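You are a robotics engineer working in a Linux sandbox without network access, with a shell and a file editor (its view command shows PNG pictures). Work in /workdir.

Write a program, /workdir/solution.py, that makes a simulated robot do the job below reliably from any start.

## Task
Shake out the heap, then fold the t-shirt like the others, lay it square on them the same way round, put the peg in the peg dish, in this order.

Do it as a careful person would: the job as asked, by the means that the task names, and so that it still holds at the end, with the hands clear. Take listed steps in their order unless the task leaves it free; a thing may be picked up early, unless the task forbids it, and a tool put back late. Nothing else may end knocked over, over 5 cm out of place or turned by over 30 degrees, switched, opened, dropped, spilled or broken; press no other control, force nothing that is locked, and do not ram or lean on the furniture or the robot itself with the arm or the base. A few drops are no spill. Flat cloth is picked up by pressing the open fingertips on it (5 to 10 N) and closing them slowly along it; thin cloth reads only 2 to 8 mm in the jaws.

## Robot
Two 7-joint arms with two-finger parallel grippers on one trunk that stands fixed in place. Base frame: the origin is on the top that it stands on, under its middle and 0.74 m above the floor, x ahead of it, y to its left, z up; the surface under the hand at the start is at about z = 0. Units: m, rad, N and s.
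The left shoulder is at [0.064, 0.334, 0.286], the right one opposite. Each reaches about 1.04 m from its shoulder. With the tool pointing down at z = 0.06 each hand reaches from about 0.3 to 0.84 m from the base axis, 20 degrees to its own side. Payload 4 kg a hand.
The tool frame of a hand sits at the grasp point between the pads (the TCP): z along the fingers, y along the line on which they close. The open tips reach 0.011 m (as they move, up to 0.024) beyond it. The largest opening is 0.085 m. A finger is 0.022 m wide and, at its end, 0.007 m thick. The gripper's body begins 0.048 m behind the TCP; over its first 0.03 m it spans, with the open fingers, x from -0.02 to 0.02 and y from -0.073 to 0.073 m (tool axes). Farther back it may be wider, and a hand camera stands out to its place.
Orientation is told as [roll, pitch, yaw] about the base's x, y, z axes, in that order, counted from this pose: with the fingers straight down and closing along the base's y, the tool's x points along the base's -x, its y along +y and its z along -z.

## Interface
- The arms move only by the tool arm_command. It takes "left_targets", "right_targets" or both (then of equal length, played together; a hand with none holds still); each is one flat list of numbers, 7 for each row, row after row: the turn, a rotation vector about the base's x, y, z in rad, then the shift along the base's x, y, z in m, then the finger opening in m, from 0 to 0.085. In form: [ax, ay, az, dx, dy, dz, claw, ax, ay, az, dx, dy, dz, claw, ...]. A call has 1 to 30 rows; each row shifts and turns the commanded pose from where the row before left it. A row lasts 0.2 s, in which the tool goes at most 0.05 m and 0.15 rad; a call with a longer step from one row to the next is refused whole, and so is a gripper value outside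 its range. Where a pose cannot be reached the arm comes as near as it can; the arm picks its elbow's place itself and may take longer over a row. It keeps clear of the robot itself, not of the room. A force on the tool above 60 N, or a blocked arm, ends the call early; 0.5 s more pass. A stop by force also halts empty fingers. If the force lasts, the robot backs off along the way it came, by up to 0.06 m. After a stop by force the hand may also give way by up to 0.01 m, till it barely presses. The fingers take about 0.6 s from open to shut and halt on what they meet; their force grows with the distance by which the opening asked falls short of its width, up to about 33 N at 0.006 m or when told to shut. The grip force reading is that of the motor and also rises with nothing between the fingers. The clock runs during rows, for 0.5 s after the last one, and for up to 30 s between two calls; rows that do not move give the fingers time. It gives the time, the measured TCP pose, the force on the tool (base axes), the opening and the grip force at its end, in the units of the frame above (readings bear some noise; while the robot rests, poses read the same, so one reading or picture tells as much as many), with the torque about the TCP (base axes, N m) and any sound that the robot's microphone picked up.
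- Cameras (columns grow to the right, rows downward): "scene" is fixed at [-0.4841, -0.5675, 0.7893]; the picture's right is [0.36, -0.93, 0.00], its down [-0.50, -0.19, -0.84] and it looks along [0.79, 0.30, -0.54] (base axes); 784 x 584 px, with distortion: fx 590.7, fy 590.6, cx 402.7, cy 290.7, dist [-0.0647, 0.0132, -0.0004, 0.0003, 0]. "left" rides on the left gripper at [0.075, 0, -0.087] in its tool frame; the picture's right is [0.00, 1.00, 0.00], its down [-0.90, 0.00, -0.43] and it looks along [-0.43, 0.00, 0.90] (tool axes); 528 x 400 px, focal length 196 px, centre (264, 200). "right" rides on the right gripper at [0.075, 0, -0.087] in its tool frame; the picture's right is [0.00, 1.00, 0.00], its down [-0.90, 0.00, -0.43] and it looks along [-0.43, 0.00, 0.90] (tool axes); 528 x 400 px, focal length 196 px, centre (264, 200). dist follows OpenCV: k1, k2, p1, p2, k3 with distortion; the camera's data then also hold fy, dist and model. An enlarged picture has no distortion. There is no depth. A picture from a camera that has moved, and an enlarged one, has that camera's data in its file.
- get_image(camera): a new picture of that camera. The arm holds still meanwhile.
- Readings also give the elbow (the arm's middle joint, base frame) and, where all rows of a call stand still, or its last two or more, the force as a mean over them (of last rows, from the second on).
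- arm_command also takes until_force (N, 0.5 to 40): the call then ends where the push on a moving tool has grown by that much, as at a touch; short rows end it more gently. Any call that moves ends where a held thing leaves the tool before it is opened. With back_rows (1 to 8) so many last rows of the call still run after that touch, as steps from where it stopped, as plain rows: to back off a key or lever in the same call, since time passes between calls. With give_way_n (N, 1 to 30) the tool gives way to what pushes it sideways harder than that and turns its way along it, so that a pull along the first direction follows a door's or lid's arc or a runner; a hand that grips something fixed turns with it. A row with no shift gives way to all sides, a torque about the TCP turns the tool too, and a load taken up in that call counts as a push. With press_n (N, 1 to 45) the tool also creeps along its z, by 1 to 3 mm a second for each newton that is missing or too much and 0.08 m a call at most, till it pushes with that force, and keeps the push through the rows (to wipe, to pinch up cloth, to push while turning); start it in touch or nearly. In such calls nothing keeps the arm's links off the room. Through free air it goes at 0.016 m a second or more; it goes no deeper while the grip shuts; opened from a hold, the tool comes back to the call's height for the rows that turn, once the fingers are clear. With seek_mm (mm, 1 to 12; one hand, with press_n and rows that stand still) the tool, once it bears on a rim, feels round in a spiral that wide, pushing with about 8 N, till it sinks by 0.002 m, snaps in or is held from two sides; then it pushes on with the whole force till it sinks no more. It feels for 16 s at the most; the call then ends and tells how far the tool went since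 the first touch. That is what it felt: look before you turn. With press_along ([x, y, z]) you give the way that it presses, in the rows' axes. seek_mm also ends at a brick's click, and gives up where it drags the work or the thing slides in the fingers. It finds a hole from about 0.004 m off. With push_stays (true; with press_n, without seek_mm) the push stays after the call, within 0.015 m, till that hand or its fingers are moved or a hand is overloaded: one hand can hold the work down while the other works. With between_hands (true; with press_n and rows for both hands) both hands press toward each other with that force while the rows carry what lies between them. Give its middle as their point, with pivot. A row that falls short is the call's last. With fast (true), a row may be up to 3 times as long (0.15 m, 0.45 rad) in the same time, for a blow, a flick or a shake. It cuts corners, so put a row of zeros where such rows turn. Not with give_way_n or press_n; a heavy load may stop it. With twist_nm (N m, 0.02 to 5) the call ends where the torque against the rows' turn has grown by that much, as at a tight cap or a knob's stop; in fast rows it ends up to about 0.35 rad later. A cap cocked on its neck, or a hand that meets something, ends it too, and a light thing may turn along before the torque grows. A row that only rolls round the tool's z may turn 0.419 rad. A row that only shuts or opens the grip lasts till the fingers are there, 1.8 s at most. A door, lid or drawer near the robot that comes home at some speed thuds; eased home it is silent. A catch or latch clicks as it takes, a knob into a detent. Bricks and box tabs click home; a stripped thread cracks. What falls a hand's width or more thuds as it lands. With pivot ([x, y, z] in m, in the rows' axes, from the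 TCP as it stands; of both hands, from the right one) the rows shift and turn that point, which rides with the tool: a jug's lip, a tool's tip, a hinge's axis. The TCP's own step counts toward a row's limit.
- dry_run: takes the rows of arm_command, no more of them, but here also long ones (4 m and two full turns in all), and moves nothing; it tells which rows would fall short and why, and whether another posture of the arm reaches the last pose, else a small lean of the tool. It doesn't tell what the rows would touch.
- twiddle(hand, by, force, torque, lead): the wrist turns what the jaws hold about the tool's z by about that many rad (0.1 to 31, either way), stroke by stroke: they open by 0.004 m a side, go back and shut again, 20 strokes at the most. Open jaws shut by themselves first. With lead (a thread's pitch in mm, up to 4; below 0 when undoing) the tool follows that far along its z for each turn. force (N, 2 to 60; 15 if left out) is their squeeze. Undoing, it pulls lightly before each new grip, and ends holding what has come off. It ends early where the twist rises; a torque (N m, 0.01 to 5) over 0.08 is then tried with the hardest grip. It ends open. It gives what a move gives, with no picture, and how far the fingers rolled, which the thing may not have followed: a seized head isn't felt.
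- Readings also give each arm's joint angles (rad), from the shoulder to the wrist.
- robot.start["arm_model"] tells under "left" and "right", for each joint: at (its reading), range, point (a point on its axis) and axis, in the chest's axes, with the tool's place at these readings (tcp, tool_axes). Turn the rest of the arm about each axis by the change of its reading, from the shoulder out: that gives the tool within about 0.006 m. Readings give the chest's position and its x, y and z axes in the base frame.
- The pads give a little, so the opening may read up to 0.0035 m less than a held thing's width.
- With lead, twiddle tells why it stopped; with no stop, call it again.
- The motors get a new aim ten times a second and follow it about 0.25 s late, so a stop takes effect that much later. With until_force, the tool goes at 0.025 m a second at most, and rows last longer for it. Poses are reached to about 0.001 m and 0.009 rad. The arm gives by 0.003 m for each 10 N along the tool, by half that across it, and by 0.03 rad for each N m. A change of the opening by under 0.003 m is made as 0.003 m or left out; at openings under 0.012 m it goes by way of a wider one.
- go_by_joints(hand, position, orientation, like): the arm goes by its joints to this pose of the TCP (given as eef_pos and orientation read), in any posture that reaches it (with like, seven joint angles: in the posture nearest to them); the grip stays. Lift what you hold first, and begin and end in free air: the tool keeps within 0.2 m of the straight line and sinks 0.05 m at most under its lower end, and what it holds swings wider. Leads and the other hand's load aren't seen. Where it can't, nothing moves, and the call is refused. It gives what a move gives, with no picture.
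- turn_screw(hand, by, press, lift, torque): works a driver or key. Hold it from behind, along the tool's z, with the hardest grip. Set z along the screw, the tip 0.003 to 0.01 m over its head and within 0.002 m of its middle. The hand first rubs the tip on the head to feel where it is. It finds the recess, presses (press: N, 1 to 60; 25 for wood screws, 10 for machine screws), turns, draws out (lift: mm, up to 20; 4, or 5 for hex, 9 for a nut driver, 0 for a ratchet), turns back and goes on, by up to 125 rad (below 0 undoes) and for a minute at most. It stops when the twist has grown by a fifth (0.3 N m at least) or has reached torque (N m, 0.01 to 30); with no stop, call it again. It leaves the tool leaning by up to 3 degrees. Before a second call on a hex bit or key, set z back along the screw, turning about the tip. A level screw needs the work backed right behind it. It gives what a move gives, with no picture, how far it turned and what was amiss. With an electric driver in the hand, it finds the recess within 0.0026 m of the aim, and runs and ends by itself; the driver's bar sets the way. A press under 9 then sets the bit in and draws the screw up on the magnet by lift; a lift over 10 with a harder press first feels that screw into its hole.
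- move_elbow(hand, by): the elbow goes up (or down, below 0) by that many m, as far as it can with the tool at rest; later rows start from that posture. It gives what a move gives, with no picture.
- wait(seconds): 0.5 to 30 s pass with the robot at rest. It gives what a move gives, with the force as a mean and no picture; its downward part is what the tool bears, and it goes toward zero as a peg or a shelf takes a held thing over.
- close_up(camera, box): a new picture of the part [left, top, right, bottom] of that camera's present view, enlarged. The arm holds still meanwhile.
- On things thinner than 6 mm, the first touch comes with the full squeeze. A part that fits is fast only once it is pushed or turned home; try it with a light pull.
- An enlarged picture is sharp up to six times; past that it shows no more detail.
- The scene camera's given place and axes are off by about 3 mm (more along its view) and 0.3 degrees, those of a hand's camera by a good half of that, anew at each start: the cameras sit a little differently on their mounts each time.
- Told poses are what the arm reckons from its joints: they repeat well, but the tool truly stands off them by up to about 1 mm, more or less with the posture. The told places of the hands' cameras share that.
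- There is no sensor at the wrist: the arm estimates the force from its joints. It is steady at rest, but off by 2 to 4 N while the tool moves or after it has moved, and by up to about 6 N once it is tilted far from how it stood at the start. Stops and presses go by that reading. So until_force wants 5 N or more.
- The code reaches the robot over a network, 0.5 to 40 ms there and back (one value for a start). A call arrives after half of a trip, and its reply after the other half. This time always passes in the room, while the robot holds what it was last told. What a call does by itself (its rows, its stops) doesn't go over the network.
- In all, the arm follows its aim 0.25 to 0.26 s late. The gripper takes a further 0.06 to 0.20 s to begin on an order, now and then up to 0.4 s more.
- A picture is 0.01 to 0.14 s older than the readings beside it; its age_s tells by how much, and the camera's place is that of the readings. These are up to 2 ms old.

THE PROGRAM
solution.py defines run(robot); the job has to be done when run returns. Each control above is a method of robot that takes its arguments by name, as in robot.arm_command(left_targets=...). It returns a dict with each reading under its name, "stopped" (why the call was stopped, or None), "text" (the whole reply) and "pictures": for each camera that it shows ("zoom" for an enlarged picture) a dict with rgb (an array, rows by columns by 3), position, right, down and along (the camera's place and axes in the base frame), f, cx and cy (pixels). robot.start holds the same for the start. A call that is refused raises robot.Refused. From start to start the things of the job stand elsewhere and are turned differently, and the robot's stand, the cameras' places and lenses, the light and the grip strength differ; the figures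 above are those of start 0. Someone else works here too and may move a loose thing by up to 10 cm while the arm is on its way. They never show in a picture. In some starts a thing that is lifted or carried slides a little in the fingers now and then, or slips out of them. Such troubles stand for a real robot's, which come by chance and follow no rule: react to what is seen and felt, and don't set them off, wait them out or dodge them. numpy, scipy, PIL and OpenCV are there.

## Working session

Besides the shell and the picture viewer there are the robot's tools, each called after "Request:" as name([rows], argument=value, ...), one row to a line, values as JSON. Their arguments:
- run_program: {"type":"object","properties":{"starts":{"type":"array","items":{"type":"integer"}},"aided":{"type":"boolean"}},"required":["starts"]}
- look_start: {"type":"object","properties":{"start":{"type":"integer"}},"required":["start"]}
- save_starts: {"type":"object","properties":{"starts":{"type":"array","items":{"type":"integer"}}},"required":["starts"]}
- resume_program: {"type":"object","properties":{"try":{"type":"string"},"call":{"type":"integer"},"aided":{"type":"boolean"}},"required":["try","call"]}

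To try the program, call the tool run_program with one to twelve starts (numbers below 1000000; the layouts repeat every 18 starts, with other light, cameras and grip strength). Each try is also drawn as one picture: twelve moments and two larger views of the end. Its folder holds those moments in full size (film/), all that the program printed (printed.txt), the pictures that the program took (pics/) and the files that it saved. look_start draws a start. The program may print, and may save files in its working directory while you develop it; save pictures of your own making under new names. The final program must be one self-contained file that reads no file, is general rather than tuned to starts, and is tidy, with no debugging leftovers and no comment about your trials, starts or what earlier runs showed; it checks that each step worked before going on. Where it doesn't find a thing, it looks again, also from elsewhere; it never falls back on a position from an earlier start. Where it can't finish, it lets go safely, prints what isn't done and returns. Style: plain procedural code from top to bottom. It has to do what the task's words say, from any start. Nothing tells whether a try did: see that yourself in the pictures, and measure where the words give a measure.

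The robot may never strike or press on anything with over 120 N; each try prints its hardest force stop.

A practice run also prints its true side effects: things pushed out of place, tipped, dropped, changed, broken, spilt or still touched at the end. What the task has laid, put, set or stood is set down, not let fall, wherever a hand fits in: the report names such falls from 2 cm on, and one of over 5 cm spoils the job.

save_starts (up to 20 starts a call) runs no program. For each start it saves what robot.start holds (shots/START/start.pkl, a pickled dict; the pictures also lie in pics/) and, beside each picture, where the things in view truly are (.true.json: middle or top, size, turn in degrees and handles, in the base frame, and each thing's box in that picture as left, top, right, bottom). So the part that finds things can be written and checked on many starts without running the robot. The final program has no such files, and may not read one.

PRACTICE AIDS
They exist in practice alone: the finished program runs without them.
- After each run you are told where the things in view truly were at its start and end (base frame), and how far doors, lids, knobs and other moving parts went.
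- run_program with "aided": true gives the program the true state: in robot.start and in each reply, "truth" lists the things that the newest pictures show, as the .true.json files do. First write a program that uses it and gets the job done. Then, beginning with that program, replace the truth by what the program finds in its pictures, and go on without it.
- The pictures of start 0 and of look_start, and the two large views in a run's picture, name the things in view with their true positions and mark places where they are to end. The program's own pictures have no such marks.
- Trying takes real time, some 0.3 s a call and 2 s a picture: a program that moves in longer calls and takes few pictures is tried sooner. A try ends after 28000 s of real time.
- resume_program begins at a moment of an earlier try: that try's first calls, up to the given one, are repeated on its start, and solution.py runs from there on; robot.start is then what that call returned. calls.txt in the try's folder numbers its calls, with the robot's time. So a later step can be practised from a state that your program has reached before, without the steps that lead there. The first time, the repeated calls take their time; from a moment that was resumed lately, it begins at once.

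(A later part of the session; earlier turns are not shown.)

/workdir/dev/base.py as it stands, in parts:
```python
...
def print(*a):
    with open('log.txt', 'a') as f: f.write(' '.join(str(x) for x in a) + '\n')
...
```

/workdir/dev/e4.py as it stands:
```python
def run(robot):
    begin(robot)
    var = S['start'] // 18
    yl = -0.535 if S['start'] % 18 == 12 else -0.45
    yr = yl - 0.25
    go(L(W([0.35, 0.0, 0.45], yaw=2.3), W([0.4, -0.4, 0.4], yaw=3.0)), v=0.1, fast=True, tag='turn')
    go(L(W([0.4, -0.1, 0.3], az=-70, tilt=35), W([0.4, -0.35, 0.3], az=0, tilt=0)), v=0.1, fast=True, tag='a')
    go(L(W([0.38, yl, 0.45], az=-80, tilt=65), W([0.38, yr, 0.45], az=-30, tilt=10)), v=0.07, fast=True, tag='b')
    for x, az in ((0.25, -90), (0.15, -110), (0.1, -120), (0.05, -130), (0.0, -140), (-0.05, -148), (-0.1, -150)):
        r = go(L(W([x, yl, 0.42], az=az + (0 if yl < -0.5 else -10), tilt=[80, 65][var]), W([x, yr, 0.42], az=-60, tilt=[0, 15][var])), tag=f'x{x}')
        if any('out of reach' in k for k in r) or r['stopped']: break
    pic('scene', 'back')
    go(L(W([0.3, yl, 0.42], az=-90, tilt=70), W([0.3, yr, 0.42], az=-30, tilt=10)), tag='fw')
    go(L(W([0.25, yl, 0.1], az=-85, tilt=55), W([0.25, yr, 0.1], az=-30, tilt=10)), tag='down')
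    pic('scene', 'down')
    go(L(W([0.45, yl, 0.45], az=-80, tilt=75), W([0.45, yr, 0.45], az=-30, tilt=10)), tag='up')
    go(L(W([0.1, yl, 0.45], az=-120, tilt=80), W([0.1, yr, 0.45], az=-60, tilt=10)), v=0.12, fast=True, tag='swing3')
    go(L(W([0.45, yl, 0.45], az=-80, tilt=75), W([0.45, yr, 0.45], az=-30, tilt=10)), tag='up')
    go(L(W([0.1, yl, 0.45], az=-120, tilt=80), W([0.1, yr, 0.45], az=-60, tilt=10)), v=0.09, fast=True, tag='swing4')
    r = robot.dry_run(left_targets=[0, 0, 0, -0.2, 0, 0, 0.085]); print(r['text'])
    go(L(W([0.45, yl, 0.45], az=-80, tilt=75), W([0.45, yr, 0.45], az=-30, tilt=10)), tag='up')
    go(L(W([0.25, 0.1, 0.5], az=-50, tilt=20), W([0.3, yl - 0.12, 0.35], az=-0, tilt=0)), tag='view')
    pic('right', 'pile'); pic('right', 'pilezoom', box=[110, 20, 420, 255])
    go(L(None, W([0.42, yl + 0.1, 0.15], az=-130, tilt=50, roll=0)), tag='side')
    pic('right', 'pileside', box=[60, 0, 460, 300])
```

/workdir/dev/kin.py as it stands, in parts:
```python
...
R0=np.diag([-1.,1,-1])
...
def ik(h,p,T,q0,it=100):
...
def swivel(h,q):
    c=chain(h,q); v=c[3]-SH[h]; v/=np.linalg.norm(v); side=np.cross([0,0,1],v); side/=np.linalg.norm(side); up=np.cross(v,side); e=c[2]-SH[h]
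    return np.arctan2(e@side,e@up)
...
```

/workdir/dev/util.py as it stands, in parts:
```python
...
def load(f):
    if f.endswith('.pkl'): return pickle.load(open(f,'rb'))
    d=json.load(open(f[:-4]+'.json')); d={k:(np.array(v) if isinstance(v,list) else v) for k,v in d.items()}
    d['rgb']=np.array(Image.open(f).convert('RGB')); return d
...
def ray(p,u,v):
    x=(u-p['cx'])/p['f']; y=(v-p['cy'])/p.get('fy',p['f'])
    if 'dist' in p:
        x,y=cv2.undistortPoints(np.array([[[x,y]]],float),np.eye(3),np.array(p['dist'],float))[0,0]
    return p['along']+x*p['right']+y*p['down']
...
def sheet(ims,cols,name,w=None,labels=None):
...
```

```bash
cd /workdir; cut -c1-250 runs/007_start6/log.txt | head -40; cat > /tmp/a.py <<'E'
import sys; sys.path.insert(0,'dev')
from kin import *
def T(q): return (Rot.from_rotvec([q[4],-q[3],0])*Rot.from_rotvec([0,0,q[5]])).as_matrix()@R0
LOG=pickle.load(open('runs/007_start6/log.pkl','rb'))
for a,qa,b,qb,t in LOG:
    s=f'{t:.1f} '
    for h in a:
        q=np.array(qa[h])
        for u in np.linspace(0,1,20):
            x=a[h]+(b[h]-a[h])*u; q,e=ik(h,x[:3],T(x),q)
        s+=f' | {h[0]} {b[h][:6].round(2)} psi {swivel(h,qa[h]):.2f}->{swivel(h,qb[h]):.2f} pred {swivel(h,q):.2f}'
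    print(s)
E
python /tmp/a.py
```

```text
[11s t=5.8 #0] joints stop=None 
     l [ 0.42   0.     0.2   -0.001  0.004  2.4  ] F=[-1.6, -0.8, -0.8] w=0.0851 f=0.0 q=[1.328, 0.675, 1.009, 1.543, -0.586, 1.255, 0.51] 
     r [ 0.441 -0.539  0.286  0.     0.     0.002] F=[0.0, -0.1, -0.4] w=0.0851 f=0.0 q=[-0.061, 0.353, 0.628, 1.553, -0.213, 1.304, -2.426]
t: 5.8
left_eef_pos: [0.4204, 0.0, 0.2002]
left_orientation: [-0.002, -0.003, 2.4]
left_wrist_force: [-1.6, -0.8, -0.8]
left_ft_torque: [0.09, -0.22, -0.04]
left_grip_width: 0.0851
left_finger_force: 0.0
left_joint angles: [1.328, 0.675, 1.009, 1.543, -0.586, 1.255, 0.51]
left_elbow: [0.1321, 0.0731
[27s t=15.6 #0] joints stop=None 
     l [ 0.42   0.     0.2   -0.001  0.004  2.4  ] F=[-1.5, -0.8, -0.8] w=0.0851 f=0.1 q=[1.328, 0.675, 1.009, 1.543, -0.586, 1.255, 0.51] 
     r [ 0.419 -0.45   0.2   -0.003 -0.002  3.   ] F=[-0.9, -1.4, 0.9] w=0.0851 f=0.1 q=[0.511, 0.475, 1.176, 1.911, -0.492, 1.091, 0.724]
t: 15.6
left_eef_pos: [0.4203, 0.0, 0.2003]
left_orientation: [-0.002, -0.003, 2.4]
left_wrist_force: [-1.5, -0.8, -0.8]
left_ft_torque: [0.09, -0.22, -0.04]
left_grip_width: 0.0851
left_finger_force: 0.1
left_joint angles: [1.328, 0.675, 1.009, 1.543, -0.586, 1.255, 0.51]
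left_elbow: [0.1321, 0.073
[31s t=18.1 #1]  stop=None 
     l [ 0.42   0.     0.201 -0.001  0.004  2.4  ] F=[-1.7, -0.7, -0.5] w=0.0851 f=0.1 q=[1.328, 0.674, 1.009, 1.541, -0.585, 1.258, 0.508] 
     r [ 0.42  -0.45   0.201 -0.003 -0.002  3.   ] F=[-0.8, -1.3, 0.3] w=0.0851 f=0.1 q=[0.513, 0.473, 1.178, 1.909, -0.49, 1.094, 0.723]
[34s t=19.7 #2]  stop=None 
     l [ 0.3    0.     0.251  0.001 -0.001  2.399] F=[0.1, 0.3, -2.1] w=0.0851 f=0.0 q=[1.731, 0.447, 1.145, 1.728, -0.428, 1.248, 0.258] 
     r [ 0.3   -0.45   0.251 -0.002 -0.002  3.   ] F=[0.1, -1.9, -0.9] w=0.0851 f=0.0 q=[1.278, 0.197, 1.986, 2.105, -0.197, 1.126, 0.661]
[37s t=22.1 #3]  stop=None 
     l [0.419 0.    0.201 0.    0.    2.399] F=[-0.9, 1.6, -0.3] w=0.0851 f=0.1 q=[1.335, 0.672, 1.016, 1.548, -0.59, 1.257, 0.513] 
     r [ 0.42  -0.45   0.202  0.002 -0.     3.   ] F=[0.0, -0.4, -0.2] w=0.0851 f=0.1 q=[0.525, 0.482, 1.204, 1.911, -0.506, 1.101, 0.744]
[42s t=24.7 #4]  stop=None 
     l [0.3   0.    0.252 0.    0.    2.399] F=[1.0, 0.7, -0.7] w=0.0851 f=0.0 q=[1.74, 0.456, 1.166, 1.726, -0.44, 1.257, 0.271] 
     r [ 0.3   -0.449  0.251  0.     0.     3.   ] F=[1.0, -1.0, 0.5] w=0.0851 f=0.0 q=[1.297, 0.187, 1.997, 2.107, -0.188, 1.119, 0.649]
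[46s t=27.2 #5]  stop=None 
     l [ 0.419 -0.001  0.201  0.     0.     2.399] F=[1.3, 1.3, 0.7] w=0.0851 f=0.0 q=[1.337, 0.675, 1.021, 1.546, -0.595, 1.257, 0.515] 
     r [ 0.42  -0.45   0.201  0.     0.     3.   ] F=[-1.7, -0.2, 0.6] w=0.0851 f=0.1 q=[0.513, 0.471, 1.183, 1.911, -0.494, 1.091, 0.73]
[51s t=29.7 #6]  stop=None 
18.1  | l [ 0.42  0.    0.2  -0.    0.    2.4 ] psi -0.61->-0.61 pred -0.61 | r [ 0.42 -0.45  0.2  -0.   -0.    3.  ] psi 0.51->0.51 pred 0.51
19.7  | l [ 0.3   0.    0.25  0.   -0.    2.4 ] psi -0.61->-0.49 pred -0.50 | r [ 0.3  -0.45  0.25 -0.   -0.    3.  ] psi 0.51->0.30 pred 0.26
22.1  | l [0.42 0.   0.2  0.   0.   2.4 ] psi -0.49->-0.61 pred -0.60 | r [ 0.42 -0.45  0.2   0.   -0.    3.  ] psi 0.30->0.53 pred 0.51
24.7  | l [0.3  0.   0.25 0.   0.   2.4 ] psi -0.61->-0.51 pred -0.50 | r [ 0.3  -0.45  0.25  0.    0.    3.  ] psi 0.53->0.29 pred 0.28
27.2  | l [ 0.42 -0.    0.2   0.    0.    2.4 ] psi -0.51->-0.62 pred -0.62 | r [ 0.42 -0.45  0.2   0.    0.    3.  ] psi 0.29->0.51 pred 0.50
29.7  | l [ 0.3  -0.    0.25  0.    0.    2.4 ] psi -0.62->-0.51 pred -0.51 | r [ 0.3  -0.45  0.25  0.   -0.    3.  ] psi 0.51->0.27 pred 0.27
32.5  | l [ 0.42 -0.    0.2   0.    0.    2.4 ] psi -0.51->-0.62 pred -0.61 | r [ 0.42 -0.45  0.2   0.   -0.    3.  ] psi 0.27->-0.47 pred -0.44
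38.6  | l [ 0.42 -0.    0.45  0.    0.    2.4 ] psi -1.19->-0.86 pred -0.97 | r [ 0.42 -0.45  0.45  0.    0.    3.  ] psi -1.07->-0.97 pred -1.08
41.6  | l [ 0.4  -0.    0.8   1.   -0.98  2.37] psi -0.86->0.61 pred -0.76 | r [ 0.4  -0.45  0.8   1.38 -0.49  2.8 ] psi -0.97->-1.25 pred -1.25
42.8  | l [ 0.2   0.05  0.7   0.62 -1.22  2.04] psi 0.61->0.46 pred 0.48 | r [ 0.2  -0.45  0.7   1.21 -1.02  2.44] psi -1.25->1.48 pred 1.49
46.9  | l [ 0.3   0.05  0.35 -0.01  0.01  2.04] psi 0.46->-0.44 pred 0.43 | r [ 0.3  -0.45  0.35 -0.01 -0.    2.44] psi 1.48->-0.52 pred -0.73
49.5  | l [ 0.5  -0.    0.1  -0.   -0.    2.04] psi -0.44->-0.72 pred -0.71 | r [ 0.5  -0.45  0.1  -0.   -0.    2.45] psi -0.52->-0.64 pred -0.57
51.4  | l [ 0.5 -0.   0.1 -0.  -0.   1.6] psi -0.72->-0.63 pred -0.63 | r [ 0.5  -0.45  0.1   0.   -0.    1.59] psi -0.64->-0.46 pred -0.45
56.1  | l [0.5 0.  0.1 0.  0.  3. ] psi -0.63->-0.90 pred -0.90 | r [ 0.5  -0.45  0.1   0.   -0.    4.5 ] psi -0.46->-1.10 pred -1.10
58.8  | l [0.5 0.  0.1 0.  0.  2.4] psi -0.90->-0.79 pred -0.78 | r [ 0.5  -0.45  0.1   0.   -0.    3.  ] psi -1.10->-0.77 pred -0.78
63.1  | l [ 0.5   0.    0.45  0.01 -0.01  2.4 ] psi -0.79->-0.00 pred -0.08 | r [ 0.5  -0.45  0.45  0.   -0.    3.  ] psi -0.77->-0.84 pred -0.82
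66.7  | l [ 0.4  -0.    0.8   0.99 -0.96  2.37] psi -0.00->0.00 pred 0.00 | r [ 0.4  -0.45  0.8   1.39 -0.49  2.81] psi -0.84->-1.05 pred -1.05
68.6  | l [ 0.2   0.05  0.7   0.61 -1.22  2.04] psi 0.00->-0.15 pred -0.11 | r [ 0.2  -0.45  0.7   1.19 -1.02  2.43] psi -1.05->1.73 pred 1.73
72.3  | l [ 0.3   0.05  0.35 -0.   -0.01  2.03] psi -0.15->-0.01 pred -0.01 | r [ 0.3  -0.45  0.35  0.   -0.    2.43] psi 1.73->-0.42 pred -0.45
74.9  | l [0.5  0.   0.1  0.   0.01 2.03] psi -0.01->-0.10 pred -0.10 | r [ 0.5  -0.45  0.1   0.   -0.    2.43] psi -0.42->0.57 pred 0.61
76.6  | l [0.5  0.   0.1  0.01 0.   1.6 ] psi -0.10->-0.02 pred -0.02 | r [ 0.5  -0.45  0.1   0.    0.    1.59] psi 0.57->0.76 pred 0.74
81.3  | l [0.5 0.  0.1 0.  0.  3. ] psi -0.02->-0.28 pred -0.28 | r [ 0.5  -0.45  0.1   0.01 -0.    4.51] psi 0.76->0.18 pred 0.20
84.0  | l [ 0.5   0.    0.1   0.01 -0.    2.4 ] psi -0.28->-0.17 pred -0.16 | r [ 0.5  -0.45  0.1   0.01  0.01  3.  ] psi 0.18->0.45 pred 0.45
```

```bash
cd /workdir; cat > /tmp/a.py <<'E'
import sys; sys.path.insert(0,'dev')
from util import *
p=load('start0/pics/000_scene.png')
for u,v in ((160,420),(100,325),(0,160),(10,150),(0,185),(135,465)):
    r=ray(p,u,v); print(p['position']+r*(-p['position'][1]/r[1]))
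ims=[]
for s in (0,12,6):
    d=pickle.load(open(f'shots/{s}/start.pkl','rb'))
    for c in ('left','right','scene'):
        ims.append(d['pictures'][c]['rgb'])
    print(d['left_eef_pos'],d['right_eef_pos'],d['left_orientation'],d['right_orientation'])
    print({k:v for k,v in d['pictures']['scene'].items() if k!='rgb'})
sheet(ims,3,'v/a.png',w=528)
for s in range(18):
    d=pickle.load(open(f'shots/{s}/start.pkl','rb')); print(s,d['left_eef_pos'],d['right_eef_pos'],d['left_joint angles'],d['right_joint angles'])
print(open(glob.glob('shots/12/pics/*scene*.true.json')[0]).read()[:2500])
E
python /tmp/a.py
```

```text
[-0.02383103  0.          0.1551058 ]
[-0.06792856  0.          0.36062733]
[-0.1171262   0.          0.59421892]
[-0.10340446  0.          0.59988892]
[-0.12619487  0.          0.57132375]
[-0.08903146  0.          0.12465407]
[0.4591, -0.0232, 0.3823] [0.4453, -0.5571, 0.2915] [0.001, 0.002, 0.004] [0.002, 0.002, 0.002]
{'position': array([-0.4841, -0.5675,  0.7893]), 'right': array([ 0.3586, -0.9335,  0.    ]), 'down': array([-0.5018, -0.1928, -0.8432]), 'along': array([ 0.7871,  0.3024, -0.5376]), 'f': 590.7, 'cx': 402.7, 'cy': 290.7, 'fy': 590.6, 'dist': array([-0.0647,  0.0132, -0.0004,  0.0003,  0.    ]), 'model': 'radial', 'age_s': 0.124}
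[0.4579, -0.0483, 0.3628] [0.3772, -0.5008, 0.3656] [0.0, -0.002, 0.0] [0.0, 0.0, 0.0]
{'position': array([-0.9169, -0.1798,  0.8565]), 'right': array([-0.0668, -0.9978,  0.    ]), 'down': array([-0.4941,  0.0331, -0.8688]), 'along': array([ 0.8668, -0.058 , -0.4952]), 'f': 749.2, 'cx': 402.7, 'cy': 290.7, 'fy': 749.2, 'dist': array([-0.0647,  0.0132, -0.0004,  0.0003,  0.    ]), 'model': 'radial', 'age_s': 0.097}
[0.3699, -0.0672, 0.3831] [0.4412, -0.539, 0.2858] [0.002, 0.0, 0.002] [0.0, 0.0, 0.002]
{'position': array([-1.1115, -0.6471,  1.1431]), 'right': array([ 0.2886, -0.9575,  0.    ]), 'down': array([-0.5057, -0.1524, -0.8491]), 'along': array([ 0.813 ,  0.245 , -0.5282]), 'f': 749.2, 'cx': 402.7, 'cy': 290.7, 'fy': 749.2, 'dist': array([-0.0647,  0.0132, -0.0004,  0.0003,  0.    ]), 'model': 'radial', 'age_s': 0.083}
0 [0.4591, -0.0232, 0.3823] [0.4453, -0.5571, 0.2915] [0.74, 0.559, 0.04, 0.855, -0.023, 1.731, 2.431] [-0.159, 0.37, 0.548, 1.496, -0.195, 1.333, -2.417]
1 [0.4532, -0.0781, 0.364] [0.4072, -0.6327, 0.2878] [0.726, 0.668, -0.206, 0.733, 0.129, 1.749, 2.274] [-0.609, 0.379, 0.162, 1.449, -0.063, 1.318, -2.365]
2 [0.4551, -0.0636, 0.3824] [0.4341, -0.6149, 0.2733] [0.806, 0.639, 0.066, 0.712, -0.04, 1.792, 2.381] [-0.48, 0.414, 0.26, 1.45, -0.106, 1.29, -2.393]
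3 [0.4568, -0.0534, 0.3828] [0.3304, -0.493, 0.3828] [0.789, 0.616, 0.059, 0.75, -0.035, 1.775, 2.395] [-0.539, 0.005, 0.009, 1.611, 0.0, 1.525, -2.595]
4 [0.4554, -0.0638, 0.3688] [0.3953, -0.5729, 0.3522] [0.817, 0.628, 0.091, 0.773, -0.054, 1.74, 2.388] [-0.36, 0.244, 0.361, 1.442, -0.086, 1.471, -2.421]
5 [0.4524, -0.082, 0.3564] [0.4803, -0.5071, 0.3422] [0.838, 0.658, 0.082, 0.761, -0.051, 1.724, 2.361] [0.138, 0.414, 0.848, 1.342, -0.305, 1.52, -2.459]
6 [0.3699, -0.0672, 0.3831] [0.4412, -0.539, 0.2858] [0.944, 0.471, 0.072, 0.998, -0.031, 1.674, 2.258] [-0.061, 0.353, 0.628, 1.553, -0.211, 1.304, -2.426]
7 [0.4524, -0.0839, 0.3127] [0.3934, -0.4875, 0.3392] [0.735, 0.663, -0.175, 0.904, 0.108, 1.581, 2.271] [0.058, 0.147, 0.593, 1.616, -0.084, 1.407, -2.595]
8 [0.4589, -0.0104, 0.3826] [0.4373, -0.5313, 0.299] [0.719, 0.532, 0.031, 0.899, -0.016, 1.714, 2.449] [-0.002, 0.333, 0.686, 1.546, -0.213, 1.339, -2.429]
9 [0.4568, -0.0528, 0.3832] [0.4161, -0.4447, 0.2839] [0.791, 0.614, 0.065, 0.754, -0.038, 1.773, 2.396] [0.278, 0.211, 0.728, 1.745, -0.147, 1.241, -2.655]
10 [0.4592, -0.0159, 0.383] [0.3692, -0.5155, 0.3398] [0.618, 0.555, -0.208, 0.873, 0.11, 1.723, 2.363] [-0.051, 0.122, 0.569, 1.639, -0.066, 1.4, -2.513]
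11 [0.3698, -0.069, 0.3741] [0.4106, -0.5326, 0.2865] [0.908, 0.473, 0.0, 1.025, -0.002, 1.644, 2.234] [-0.059, 0.276, 0.613, 1.648, -0.164, 1.271, -2.438]
12 [0.4579, -0.0483, 0.3628] [0.3772, -0.5008, 0.3656] [0.817, 0.597, 0.134, 0.853, -0.075, 1.695, 2.426] [-0.012, 0.112, 0.559, 1.566, -0.059, 1.482, -2.569]
13 [0.5427, -0.0211, 0.2822] [0.4426, -0.6082, 0.2867] [0.501, 0.761, -0.33, 0.845, 0.225, 1.564, 2.398] [-0.431, 0.414, 0.305, 1.412, -0.126, 1.335, -2.396]
14 [0.3703, -0.0658, 0.383] [0.4078, -0.5417, 0.3253] [0.485, 0.607, -0.937, 0.981, 0.49, 1.749, 1.909] [-0.098, 0.253, 0.593, 1.543, -0.141, 1.389, -2.44]
15 [0.5363, -0.0882, 0.2738] [0.4073, -0.5437, 0.3691] [0.639, 0.881, -0.279, 0.62, 0.215, 1.656, 2.34] [-0.117, 0.237, 0.583, 1.417, -0.131, 1.524, -2.45]
16 [0.5398, -0.0611, 0.2834] [0.3675, -0.5422, 0.3778] [0.876, 0.838, 0.599, 0.719, -0.433, 1.67, 2.648] [-0.243, 0.14, 0.436, 1.489, -0.059, 1.524, -2.464]
17 [0.4574, -0.0473, 0.3828] [0.3939, -0.4899, 0.3426] [0.78, 0.606, 0.056, 0.771, -0.033, 1.766, 2.402] [0.012, 0.147, 0.548, 1.602, -0.079, 1.415, -2.597]
{"time_s": 0.0, "things": [{"name": "blue work t-shirt", "centre": [0.081, -0.165, 0.041], "corners": [[-0.021, -0.095, 0.009], [0.016, -0.249, 0.06], [0.18, -0.229, 0.008], [0.157, -0.036, 0.009]], "top_z": 0.132, "own_corners": [[0.176, -0.153, 0.009], [0.073, -0.187, 0.001], [0.168, -0.058, 0.008], [0.156, -0.229, 0.001]], "lies_open": 0.12, "neck": [-0.025, -0.131, 0.004], "box": [277, 363, 415, 483]}, {"name": "peg", "centre": [0.38, -0.563, 0.009], "size": [0.014, 0.08, 0.018], "yaw": -100.0, "tilt": 0, "foot_top_z": [0.0, 0.018], "box": [539, 319, 549, 347]}, {"name": "peg dish", "top": [0.41, -0.684, 0.004], "size": [0.119, 0.099], "yaw": -106.0}, {"name": "peg dish", "centre": [0.41,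 -0.684, 0.015], "size": [0.125, 0.105, 0.03], "yaw": -106.0, "tilt": 0, "foot_top_z": [0.0, 0.03], "box": [566, 300, 629, 342]}, {"name": "laundry tote", "centre": [0.415, 0.355, 0.423], "size": [0.31, 0.24, 0.085], "yaw": -87.0, "tilt": 0, "foot_top_z": [0.38, 0.465], "box": [-6, 101, 159, 193]}]}
```

View /workdir/v/a.png

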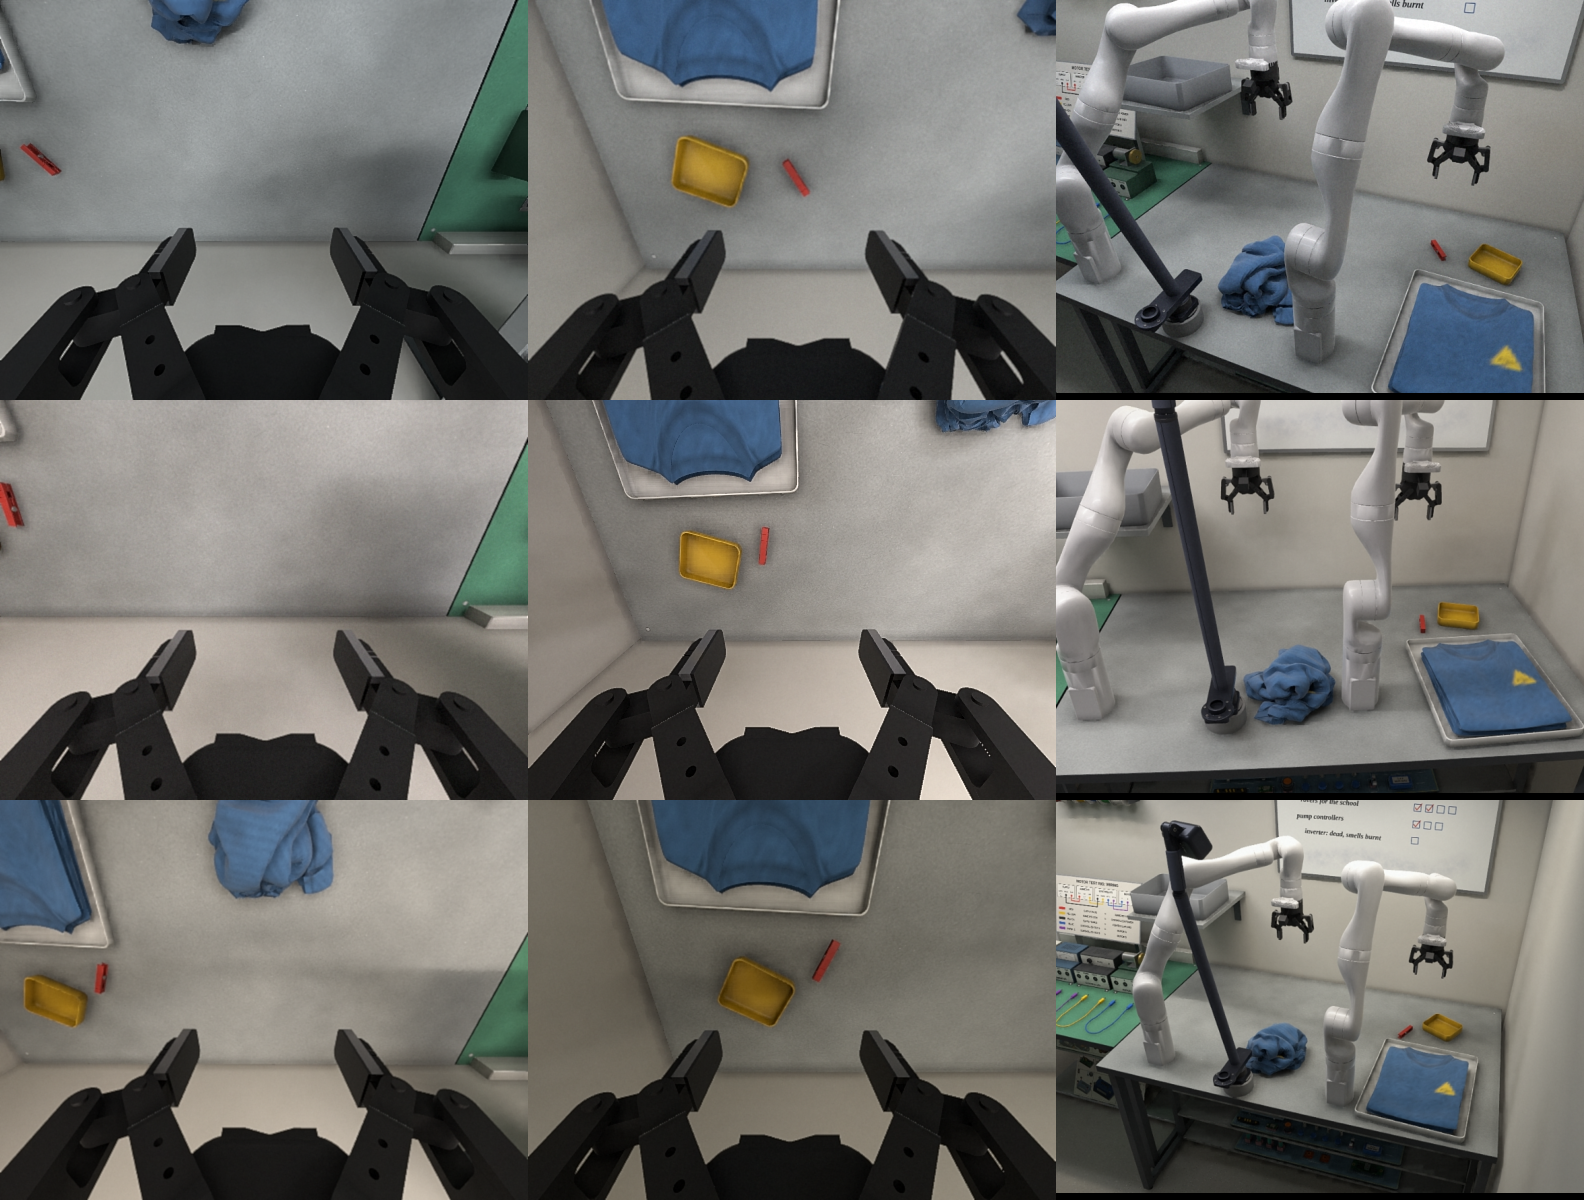

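```bash
mkdir -p /workdir/src; cd /workdir; cat > src/a_motion.py <<'E'
import cv2
import numpy as np
from scipy.optimize import least_squares
from scipy.spatial.transform import Rotation

HANDS = ('left', 'right')
OTHER = {'left': 'right', 'right': 'left'}
SHOULDER = {'left': np.array([0.06, 0.33, 0.286]), 'right': np.array([0.06, -0.33, 0.286])}
LINKS = (0, 0, 0.4208, 0, 0.3143, 0, 0.3095)
JOINT_LIMITS = np.array([3.05, 2.2, 3.05, 2.53, 3.05, 2.04, 3.05])
ARM_RADII = np.array([0.05] * 6 + [0.045] * 7 + [0.03, 0.02, 0.02, 0.012])
MAST = np.linspace([-0.01, 0, 0.08], [-0.19, 0, 0.95], 9)
OPEN = 0.085

# How firmly a waypoint keeps its lean along and across the jaws' travel, and its yaw.
LOOSE, STEADY, PINCH, AIMED, FIXED = (0.1, 0.1, 0.15), (0.5, 0.25, 2), (8, 0.4, 8), (3, 3, 3), (30, 30, 30)

state = {}


class Setback(Exception):
    """A step did not work out; the job goes on from a fresh look."""


# ---------------------------------------------------------------- arms
# A pose is [x, y, z, lean x, lean y, yaw, opening]: the hand is yawed, then its tip is leaned toward (lean x, lean y).

def unit(vector):
    return np.asarray(vector, float) / np.linalg.norm(vector)


def across(vector):
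    return np.array([-vector[1], vector[0]])


def heading(vector):
    return np.arctan2(vector[1], vector[0])


def turn_of(poses):
    poses = np.reshape(poses, (-1, 7))
    lean = np.c_[poses[:, 4], -poses[:, 3], 0 * poses[:, 3]]
    return Rotation.from_rotvec(lean) * Rotation.from_rotvec(poses[:, 5:6] * [0, 0, 1])


def take_reading(reply):
    state['reply'] = reply
    for hand in HANDS:
        turn = Rotation.from_euler('xyz', reply[hand + '_orientation'])
        tip = turn.apply([0, 0, -1])
        lean = tip[:2] / np.sinc(np.arccos(np.clip(-tip[2], -1, 1)) / np.pi)
        yaw = (Rotation.from_rotvec([lean[1], -lean[0], 0]).inv() * turn).as_rotvec()[2]
        yaw += 2 * np.pi * np.round((state[hand][5] - yaw) / (2 * np.pi))
        state[hand] = np.r_[reply[hand + '_eef_pos'], lean, yaw, state[hand][6]]


def arm_frames(hand, joints):
    """Joint points, joint axes, tool point and tool axes for a batch of joint angles."""
    side = 1 if hand == 'left' else -1
    x, y, z = np.eye(3)[:, None] + np.zeros((len(joints), 3))
    point = SHOULDER[hand] + 0 * x
    signs = np.array([-side, 1, side, 1, side, 1, side])
    cos, sin = np.cos(joints * signs).T[..., None], np.sin(joints * signs).T[..., None]
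    points, axes = [], []
    for i in range(7):
        points.append(point)
        if i % 2:
            axes.append(y)
            x, z = cos[i] * x - sin[i] * z, cos[i] * z + sin[i] * x
        else:
            axes.append(signs[i] * z)
            x, y = cos[i] * x + sin[i] * y, cos[i] * y - sin[i] * x
            point = point + LINKS[i] * z
    return np.stack(points, 1), np.stack(axes, 1), point, np.stack([-x, -y, z], 2)


def arm_spheres(hand, joints, opening):
    points, _, tcp, tool = arm_frames(hand, joints)
    shoulder, elbow, wrist = points[:, 1], points[:, 3], points[:, 5]
    spheres = [shoulder - [0, 0, 0.12]] + [shoulder + (elbow - shoulder) * k for k in (0, 0.3, 0.55, 0.78, 1)]
    spheres += [elbow + (wrist - elbow) * k for k in (0.25, 0.5, 0.75, 1)]
    spheres += [tcp + tool @ np.array(k) for k in ([0, 0, -0.24], [0, 0, -0.17], [0, 0, -0.1], [0.08, 0, -0.1])]
    spheres += [tcp - 0.055 * tool[..., 2] + k * (0.025 + 0.35 * opening[:, None]) * tool[..., 1] for k in (-1, 1)]
    return np.stack(spheres + [tcp], 1)


def follow(hand, paths):
    """Joint angles with which the arm follows each of a batch of pose paths, moving its joints least."""
    goals = turn_of(paths).as_matrix().reshape(paths.shape[:2] + (3, 3)) * [-1, 1, -1]
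    joints = np.tile(state['reply'][hand + '_joint angles'], (len(paths), 1))
    offset = arm_frames(hand, joints[:1])[2] - state[hand][:3]
    course = []
    for k in list(range(paths.shape[1])) + [-1]:
        points, axes, tcp, tool = arm_frames(hand, joints)
        spin = goals[:, k] @ tool.transpose(0, 2, 1)
        spin = spin[:, [2, 0, 1], [1, 2, 0]] - spin[:, [1, 2, 0], [2, 0, 1]]
        error = np.concatenate([paths[:, k, :3] + offset - tcp, 0.15 * spin], 1)
        jacobian = np.concatenate([np.cross(axes, tcp[:, None] - points), 0.3 * axes], 2)
        normal = jacobian.transpose(0, 2, 1) @ jacobian + 3e-4 * np.eye(6)
        joints = joints + (jacobian @ np.linalg.solve(normal, error[..., None]))[..., 0]
        course.append(joints)
    return np.stack(course[:-2] + course[-1:], 1)


def room_clearance(spheres):
    """Gap between each sphere of an arm and the shelf, the neighbouring bench, the walls and the table."""
    wall, edge = state['corner']
    gaps = [wall - 0.02 * np.clip(spheres[..., 2] / 0.4, 0, 1) - spheres[..., 0], spheres[..., 1] - edge + 1.36,
            spheres[..., 2] + 0.03]
    for low, high in (([wall - 0.365, edge - 0.255, 0.36], [2, 2, 0.38]), ([wall - 0.35, edge - 0.24, 0.38], [2, 2, 0.47]),
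                      ([wall - 0.15, edge - 0.24, 0.27], [2, 2, 0.36]), ([wall - 0.5, edge + 0.02, 0], [2, 2, 0.2])):
        outside = np.maximum(low - spheres, spheres - high)
        gaps.append(np.linalg.norm(np.maximum(outside, 0), axis=-1) + np.minimum(outside.max(-1), 0))
    return np.min(gaps, 0) - ARM_RADII


def strain(hand, paths, others):
    """Residuals that grow where paths come near limits, singular postures, the room or the other arm."""
    joints = follow(hand, paths)
    count, steps = joints.shape[:2]
    spheres = arm_spheres(hand, joints.reshape(-1, 7), paths[..., 6].ravel()).reshape(count, steps, -1, 3)
    wrist = paths[..., :3] + 0.3095 * turn_of(paths).apply([0, 0, 1]).reshape(count, steps, 3) - SHOULDER[hand]
    span = np.linalg.norm(wrist, axis=-1)
    arm_gap = np.linalg.norm(spheres[:, :, 3:, None] - others[:, None], axis=-1) - ARM_RADII
    mast_gap = np.linalg.norm(spheres[:, :, 3:, None] - MAST, axis=-1) - 0.04
    excess = [40 * (span - 0.715), 40 * (0.27 - span), 4 * (np.abs(joints) - JOINT_LIMITS + 0.15),
              1.0 * (0.45 - joints[..., 5]), 3 * (0.18 - np.linalg.norm(wrist[..., :2], axis=-1)),
              2 * (np.linalg.norm(paths[..., 3:5], axis=-1) - 1.6), 30 * (0.035 - room_clearance(spheres)),
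              30 * (0.045 + ARM_RADII[3:] - np.minimum(arm_gap.min(-1), mast_gap.min(-1)))]
    motion = np.diff(joints, axis=1, prepend=np.tile(state['reply'][hand + '_joint angles'], (count, 1, 1)))
    parts = [np.maximum(part, 0) for part in excess] + [0.8 * motion]
    return np.concatenate([part.reshape(count, -1) for part in parts], 1), spheres


def plan(hand, knots, firmness, samples, others):
    """Choose lean and yaw at the knots, as near the wanted ones as the arm and the room allow."""
    places = np.concatenate([k + np.arange(1, n + 1) / n for k, n in enumerate(samples)])
    blend = np.maximum(1 - np.abs(places[:, None] - np.arange(len(knots))), 0)
    cos, sin = np.cos(knots[1:, 5]), np.sin(knots[1:, 5])

    def changed(changes):
        trial = np.tile(knots, (len(changes), 1, 1))
        trial[:, 1:, 3:6] += changes.reshape(len(changes), -1, 3)
        return trial

    def residuals(changes):
        x, y, yaw = changes.reshape(len(changes), -1, 3).transpose(2, 0, 1)
        wanted = np.stack([cos * y - sin * x, cos * x + sin * y, yaw], -1) * firmness
        return np.c_[strain(hand, blend @ changed(changes), others)[0], wanted.reshape(len(changes), -1)]

    def slopes(change):
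        values = residuals(change + np.r_[np.zeros((1, len(change))), 0.01 * np.eye(len(change))])
        return (values[1:] - values[0]).T / 0.01

    share = np.where(firmness[:, 1] < 1, np.clip(0.35 + 1.3 * (knots[1:, 2] - 0.3), 0.35, 1), 0)
    leans = [(0, 0, 0)] + [(r * np.cos(a), r * np.sin(a), 0) for r in (0.7, 1.3) for a in np.arange(10) * np.pi / 5]
    guesses = np.array([np.outer(share, lean).ravel() for lean in leans])
    guess = guesses[np.argmin(np.square(residuals(guesses)).sum(1))]
    best = least_squares(lambda change: residuals(change[None])[0], guess, slopes, max_nfev=14, ftol=0.01).x
    knots = changed(best[None])[0]
    return knots, strain(hand, (blend @ knots)[None], others)[1][0]


def to(point=None, z=None, yaw=None, lean=(0, 0), grip=None, firm=LOOSE):
    """A waypoint; what is left out stays as it was at the waypoint before."""
    pose = np.full(7, np.nan)
    if point is not None:
        pose[:len(point)] = point
    for index, value in ((2, z), (slice(3, 5), lean), (5, yaw), (6, grip)):
        if value is not None:
            pose[index] = value
    return pose, firm


def route(left=None, right=None, speed=0.5):
    """Poses, one for each row, that lead the hands through their waypoints together."""
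    wishes = {hand: points for hand, points in (('right', right), ('left', left)) if points}
    knots = {}
    for hand, points in wishes.items():
        knots[hand] = [state[hand]]
        for pose, _ in points:
            knots[hand].append(np.where(np.isnan(pose), knots[hand][-1], pose))
        knots[hand] = np.array(knots[hand])

    def longest(columns):
        return np.max([np.linalg.norm(np.diff(k[:, columns], axis=0), axis=1) for k in knots.values()], 0)

    samples = np.ceil(np.maximum(longest(slice(0, 3)) / 0.06, longest(slice(5, 6)) / 0.3) + 1.01).astype(int)
    bodies = {hand: arm_spheres(hand, np.array([state['reply'][hand + '_joint angles']]), state[hand][6:])
              for hand in HANDS}
    if len(wishes) == 2:
        bodies['left'] = bodies['left'] * 0 + SHOULDER['left']
    for hand, points in wishes.items():
        firmness = np.array([firm for _, firm in points], float)
        knots[hand], bodies[hand] = plan(hand, knots[hand], firmness, samples, bodies[OTHER[hand]])
        if room_clearance(bodies[hand]).min() < min(0.003, room_clearance(bodies[hand][0]).min() - 0.003):
            raise Setback(f'the {hand} arm has no clear way')
    counts = np.maximum(longest(slice(0, 3)) / (0.2 * np.array(speed)), longest(slice(3, 6)) / 0.3)
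    counts = np.maximum(np.ceil(counts - 0.05), 1).astype(int)
    return {hand: np.concatenate([np.linspace(k[i], k[i + 1], n + 1)[1:] for i, n in enumerate(counts)])
            for hand, k in knots.items()}


def extend(paths, shifts, grips=None):
    """Append rows that shift all the hands alike and may change their opening."""
    longer = {}
    for hand, path in paths.items():
        rows = np.tile(path[-1], (len(shifts), 1))
        rows[:, :3] += np.cumsum(shifts, axis=0)
        if grips is not None:
            rows[:, 6] = grips
        longer[hand] = np.r_[path, rows]
    return longer


def staying(*hands):
    return {hand: state[hand][None] for hand in hands}


def play(paths, **options):
    """Run the poses on the robot; a call that ends early is a setback."""
    length = len(next(iter(paths.values())))
    for first in range(0, length, 30):
        for hand, path in paths.items():
            poses = np.r_[[path[first - 1] if first else state[hand]], path[first:first + 30]]
            turns = (turn_of(poses[1:]) * turn_of(poses[:-1]).inv()).as_rotvec()
            options[hand + '_targets'] = np.c_[turns, np.diff(poses[:, :3], axis=0), poses[1:, 6]].ravel().tolist()
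            state[hand] = poses[-1]
        goals = {hand: state[hand][:3] for hand in paths}
        take_reading(state['robot'].arm_command(fast='press_n' not in options, **options))
        if state['reply']['stopped']:
            raise Setback(state['reply']['stopped'])
        if any(np.linalg.norm(state[hand][:3] - goal) > 0.025 for hand, goal in goals.items()):
            raise Setback('a hand fell short')


def move(left=None, right=None, speed=0.5):
    play(route(left, right, speed))


def holds(hand):
    return state[hand][6] == 0 and state['reply'][hand + '_grip_width'] > 0.0007


def check_holds(*hands):
    for hand in hands:
        if not holds(hand):
            raise Setback(f'the {hand} hand has no cloth')


def jaw_yaw(hand, point, direction, wanted=None):
    """The yaw that makes the jaws travel along a direction and keeps the wrist far from its stops."""
    if wanted is None:
        wanted = heading(np.asarray(point)[:2] - SHOULDER[hand][:2]) + np.pi
    yaw = heading(direction) + np.pi / 2
    return yaw + np.pi * np.round((wanted - yaw) / np.pi)


E
cat > src/b_vision.py <<'E'
# ---------------------------------------------------------------- pictures
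# Plans are pictures redrawn as seen from straight above: columns run along x, rows along y.

CELL = 0.002
PLAN_ORIGIN = np.array([-0.25, -1.0])
PLAN_SIZE = (550, 800)
PLAN_X, PLAN_Y = np.meshgrid(*(PLAN_ORIGIN[k] + CELL * np.arange(PLAN_SIZE[k]) for k in (0, 1)))


def camera_matrix(picture):
    right, down, along = (np.array(picture[key]) for key in ('right', 'down', 'along'))
    return np.array([picture['f'] * right + (picture['cx'] - 0.5) * along,
                     picture['f'] * down + (picture['cy'] - 0.5) * along, along])


def project(picture, points):
    pixels = (np.asarray(points) - picture['position']) @ camera_matrix(picture).T
    return pixels[..., :2] / np.maximum(pixels[..., 2:], 1e-3)


def plan_view(picture, z):
    cells = np.array([[CELL, 0, 0], [0, CELL, 0], np.r_[PLAN_ORIGIN, z] - picture['position']]).T
    warp = camera_matrix(picture) @ cells
    plan_rgb = cv2.warpPerspective(picture['rgb'], warp, PLAN_SIZE, flags=cv2.INTER_LINEAR | cv2.WARP_INVERSE_MAP)
    depth = warp[2, 0] * np.arange(PLAN_SIZE[0]) + warp[2, 1] * np.arange(PLAN_SIZE[1])[:, None] + warp[2, 2]
    plan_rgb[depth < 0.01] = 0
    return cv2.GaussianBlur(plan_rgb.astype(np.float32), (0, 0), 0.8)


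def photograph(hand):
    return state['robot'].get_image(camera=hand)['pictures'][hand]


def enlarge(hand, picture, points):
    """A sharper picture of the part of the view that holds the points."""
    pixels = project(picture, points)
    size = np.array(picture['rgb'].shape[1::-1])
    half = size * np.clip((np.ptp(pixels, axis=0) / size).max(), 0.18, 1) / 2
    middle = np.clip((pixels.min(0) + pixels.max(0)) / 2, half, size - half)
    box = np.r_[middle - half, middle + half].round().astype(int).tolist()
    return state['robot'].close_up(camera=hand, box=box)['pictures']['zoom']


def colour_mask(rgb, colour):
    red, green, blue = np.moveaxis(rgb, -1, 0) / (rgb.sum(-1) + 30)
    masks = {'blue': (blue - red > 0.125) & (blue > green),
             'green': (green - red > 0.09) & (green - blue > 0.02),
             'red': (red - green > 0.17) & (green - blue < 0.08),
             'yellow': (green - blue > 0.12) & (red > green)}
    return masks[colour]


def largest_blob(mask):
    """The largest patch of a mask, with its holes filled."""
    mask = cv2.morphologyEx(mask.astype(np.uint8), cv2.MORPH_OPEN, np.ones((3, 3), np.uint8))
    outlines = cv2.findContours(mask, cv2.RETR_EXTERNAL, cv2.CHAIN_APPROX_NONE)[0]
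    blob = np.zeros_like(mask)
    if outlines:
        cv2.drawContours(blob, [max(outlines, key=cv2.contourArea)], -1, 1, -1)
    return blob > 0


def points_of(mask):
    return np.c_[PLAN_X[mask], PLAN_Y[mask]]


def find_room_corner(picture):
    """Where the green mat of the next bench meets the back wall; the shelf and the side wall are reckoned from it."""
    mat = points_of(largest_blob(colour_mask(plan_view(picture, 0), 'green')))
    if len(mat) < 500:
        return None
    edge = np.percentile(mat[:, 1], 0.5) - 0.005
    return np.array([mat[mat[:, 1] < edge + 0.025, 0].max(), edge])


E
cat > /tmp/a.py <<'E'
import sys,pickle,json,glob
exec(open('src/a_motion.py').read()+open('src/b_vision.py').read())
np.set_printoptions(precision=3,suppress=True,linewidth=200)
for s in range(18):
    d=pickle.load(open(f'shots/{s}/start.pkl','rb'))
    T={}
    for f in glob.glob(f'shots/{s}/pics/*.true.json'):
        for t in json.load(open(f))['things']: T[t['name']]=t
    c=find_room_corner(d['pictures']['left'])
    rgb=plan_view(d['pictures']['right'],0.04); m=colour_mask(rgb,'blue'); r=(rgb[...,2]-rgb[...,0])/(rgb.sum(-1)+30)
    print(s,c,T.get('laundry tote',{}).get('centre'),T['peg']['centre'],T['peg']['yaw'],T['peg dish']['centre'],T.get('shirt tray',{}).get('centre'),np.percentile(r[m],[5,50,95]),np.percentile(r[~m&(rgb.sum(-1)>200)],[50,95]))
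E
python /tmp/a.py
```

```text
0 [0.736 0.427] [0.517, 0.355, 0.423] [0.498, -0.551, 0.009] 123.0 [0.485, -0.714, 0.015] [0.169, -0.661, 0.013] [0.171 0.215 0.222] [-0.002  0.003]
1 [0.738 0.537] None [0.437, -0.465, 0.009] -126.0 [0.523, -0.579, 0.015] [0.171, -0.575, 0.013] [0.165 0.18  0.185] [-0.042 -0.031]
2 [0.738 0.485] None [0.519, -0.539, 0.009] 91.0 [0.479, -0.676, 0.015] [0.179, -0.623, 0.013] [0.16  0.175 0.181] [-0.045 -0.035]Traceback (most recent call last):
  File "/tmp/a.py", line 11, in <module>
    print(s,c,T.get('laundry tote',{}).get('centre'),T['peg']['centre'],T['peg']['yaw'],T['peg dish']['centre'],T.get('shirt tray',{}).get('centre'),np.percentile(r[m],[5,50,95]),np.percentile(r[~m&(rgb.sum(-1)>200)],[50,95]))
                                                                                        ~~~~~~~~~~~~~^^^^^^^^^^
KeyError: 'centre'
```

```bash
cd /workdir; python - <<'E'
s=open('src/b_vision.py').read()
s=s.replace("""    plan_rgb = cv2.warpPerspective(picture['rgb'], warp, PLAN_SIZE, flags=cv2.INTER_LINEAR | cv2.WARP_INVERSE_MAP)
    depth = warp[2, 0] * np.arange(PLAN_SIZE[0]) + warp[2, 1] * np.arange(PLAN_SIZE[1])[:, None] + warp[2, 2]
    plan_rgb[depth < 0.01] = 0
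    return cv2.GaussianBlur(plan_rgb.astype(np.float32), (0, 0), 0.8)
""","""    pixels = picture['rgb'][::6, ::6].reshape(-1, 3).astype(np.float32)
    grey = np.median(pixels[(pixels.min(1) > 50) & (np.ptp(pixels, axis=1) < 0.27 * pixels.max(1))], axis=0)
    rgb = cv2.GaussianBlur(picture['rgb'] * (130 / grey), (0, 0), 0.7)
    rgb = cv2.warpPerspective(rgb, warp, PLAN_SIZE, flags=cv2.INTER_LINEAR | cv2.WARP_INVERSE_MAP)
    rgb[warp[2, 0] * np.arange(PLAN_SIZE[0]) + warp[2, 1] * np.arange(PLAN_SIZE[1])[:, None] + warp[2, 2] < 0.01] = 0
    return rgb
""")
s=s.replace("""    red, green, blue = np.moveaxis(rgb, -1, 0) / (rgb.sum(-1) + 30)
    masks = {'blue': (blue - red > 0.125) & (blue > green),
             'green': (green - red > 0.09) & (green - blue > 0.02),
             'red': (red - green > 0.17) & (green - blue < 0.08),
             'yellow': (green - blue > 0.12) & (red > green)}
    return masks[colour]
""","""    red, green, blue = cv2.split(rgb)
    total = red + green + blue + 30
    if colour == 'blue':
        return (blue - red > 0.1 * total) & (blue > green)
    if colour == 'green':
        return (green - red > 0.08 * total) & (green > blue)
    if colour == 'red':
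        return (red - green > 0.13 * total) & (green - blue < 0.08 * total)
    return (green - blue > 0.1 * total) & (red > green)
""")
open('src/b_vision.py','w').write(s)
E
cat > /tmp/a.py <<'E'
import sys,pickle,json,glob,time
exec(open('src/a_motion.py').read()+open('src/b_vision.py').read())
np.set_printoptions(precision=3,suppress=True,linewidth=200)
for s in range(18):
    d=pickle.load(open(f'shots/{s}/start.pkl','rb'))
    T={}
    for f in glob.glob(f'shots/{s}/pics/*.true.json'):
        for t in json.load(open(f))['things']:
            if 'centre' in t: T[t['name']]=t
    t0=time.time();c=find_room_corner(d['pictures']['left']);t0=time.time()-t0
    rgb=plan_view(d['pictures']['right'],0.04); m=colour_mask(rgb,'blue'); r=(rgb[...,2]-rgb[...,0])/(rgb.sum(-1)+30)
    print(s,c,T['peg']['centre'][:2],T['peg']['yaw'],T['peg dish']['centre'][:2],T.get('shirt tray',{}).get('centre'),np.percentile(r[m],[5,50,95]),np.percentile(r[~m&(rgb.sum(-1)>200)],[50,95]),round(t0,3))
E
python /tmp/a.py
```

```text
0 [0.736 0.427] [0.498, -0.551] 123.0 [0.485, -0.714] [0.169, -0.661, 0.013] [0.184 0.224 0.232] [0.009 0.014] 0.026
1 [0.74  0.535] [0.437, -0.465] -126.0 [0.523, -0.579] [0.171, -0.575, 0.013] [0.2   0.218 0.222] [-0.001  0.011] 0.018
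2 [0.74  0.485] [0.519, -0.539] 91.0 [0.479, -0.676] [0.179, -0.623, 0.013] [0.208 0.224 0.23 ] [0.005 0.016] 0.012Traceback (most recent call last):
  File "/tmp/a.py", line 12, in <module>
    print(s,c,T['peg']['centre'][:2],T['peg']['yaw'],T['peg dish']['centre'][:2],T.get('shirt tray',{}).get('centre'),np.percentile(r[m],[5,50,95]),np.percentile(r[~m&(rgb.sum(-1)>200)],[50,95]),round(t0,3))
                                                     ~^^^^^^^^^^^^
KeyError: 'peg dish'
```

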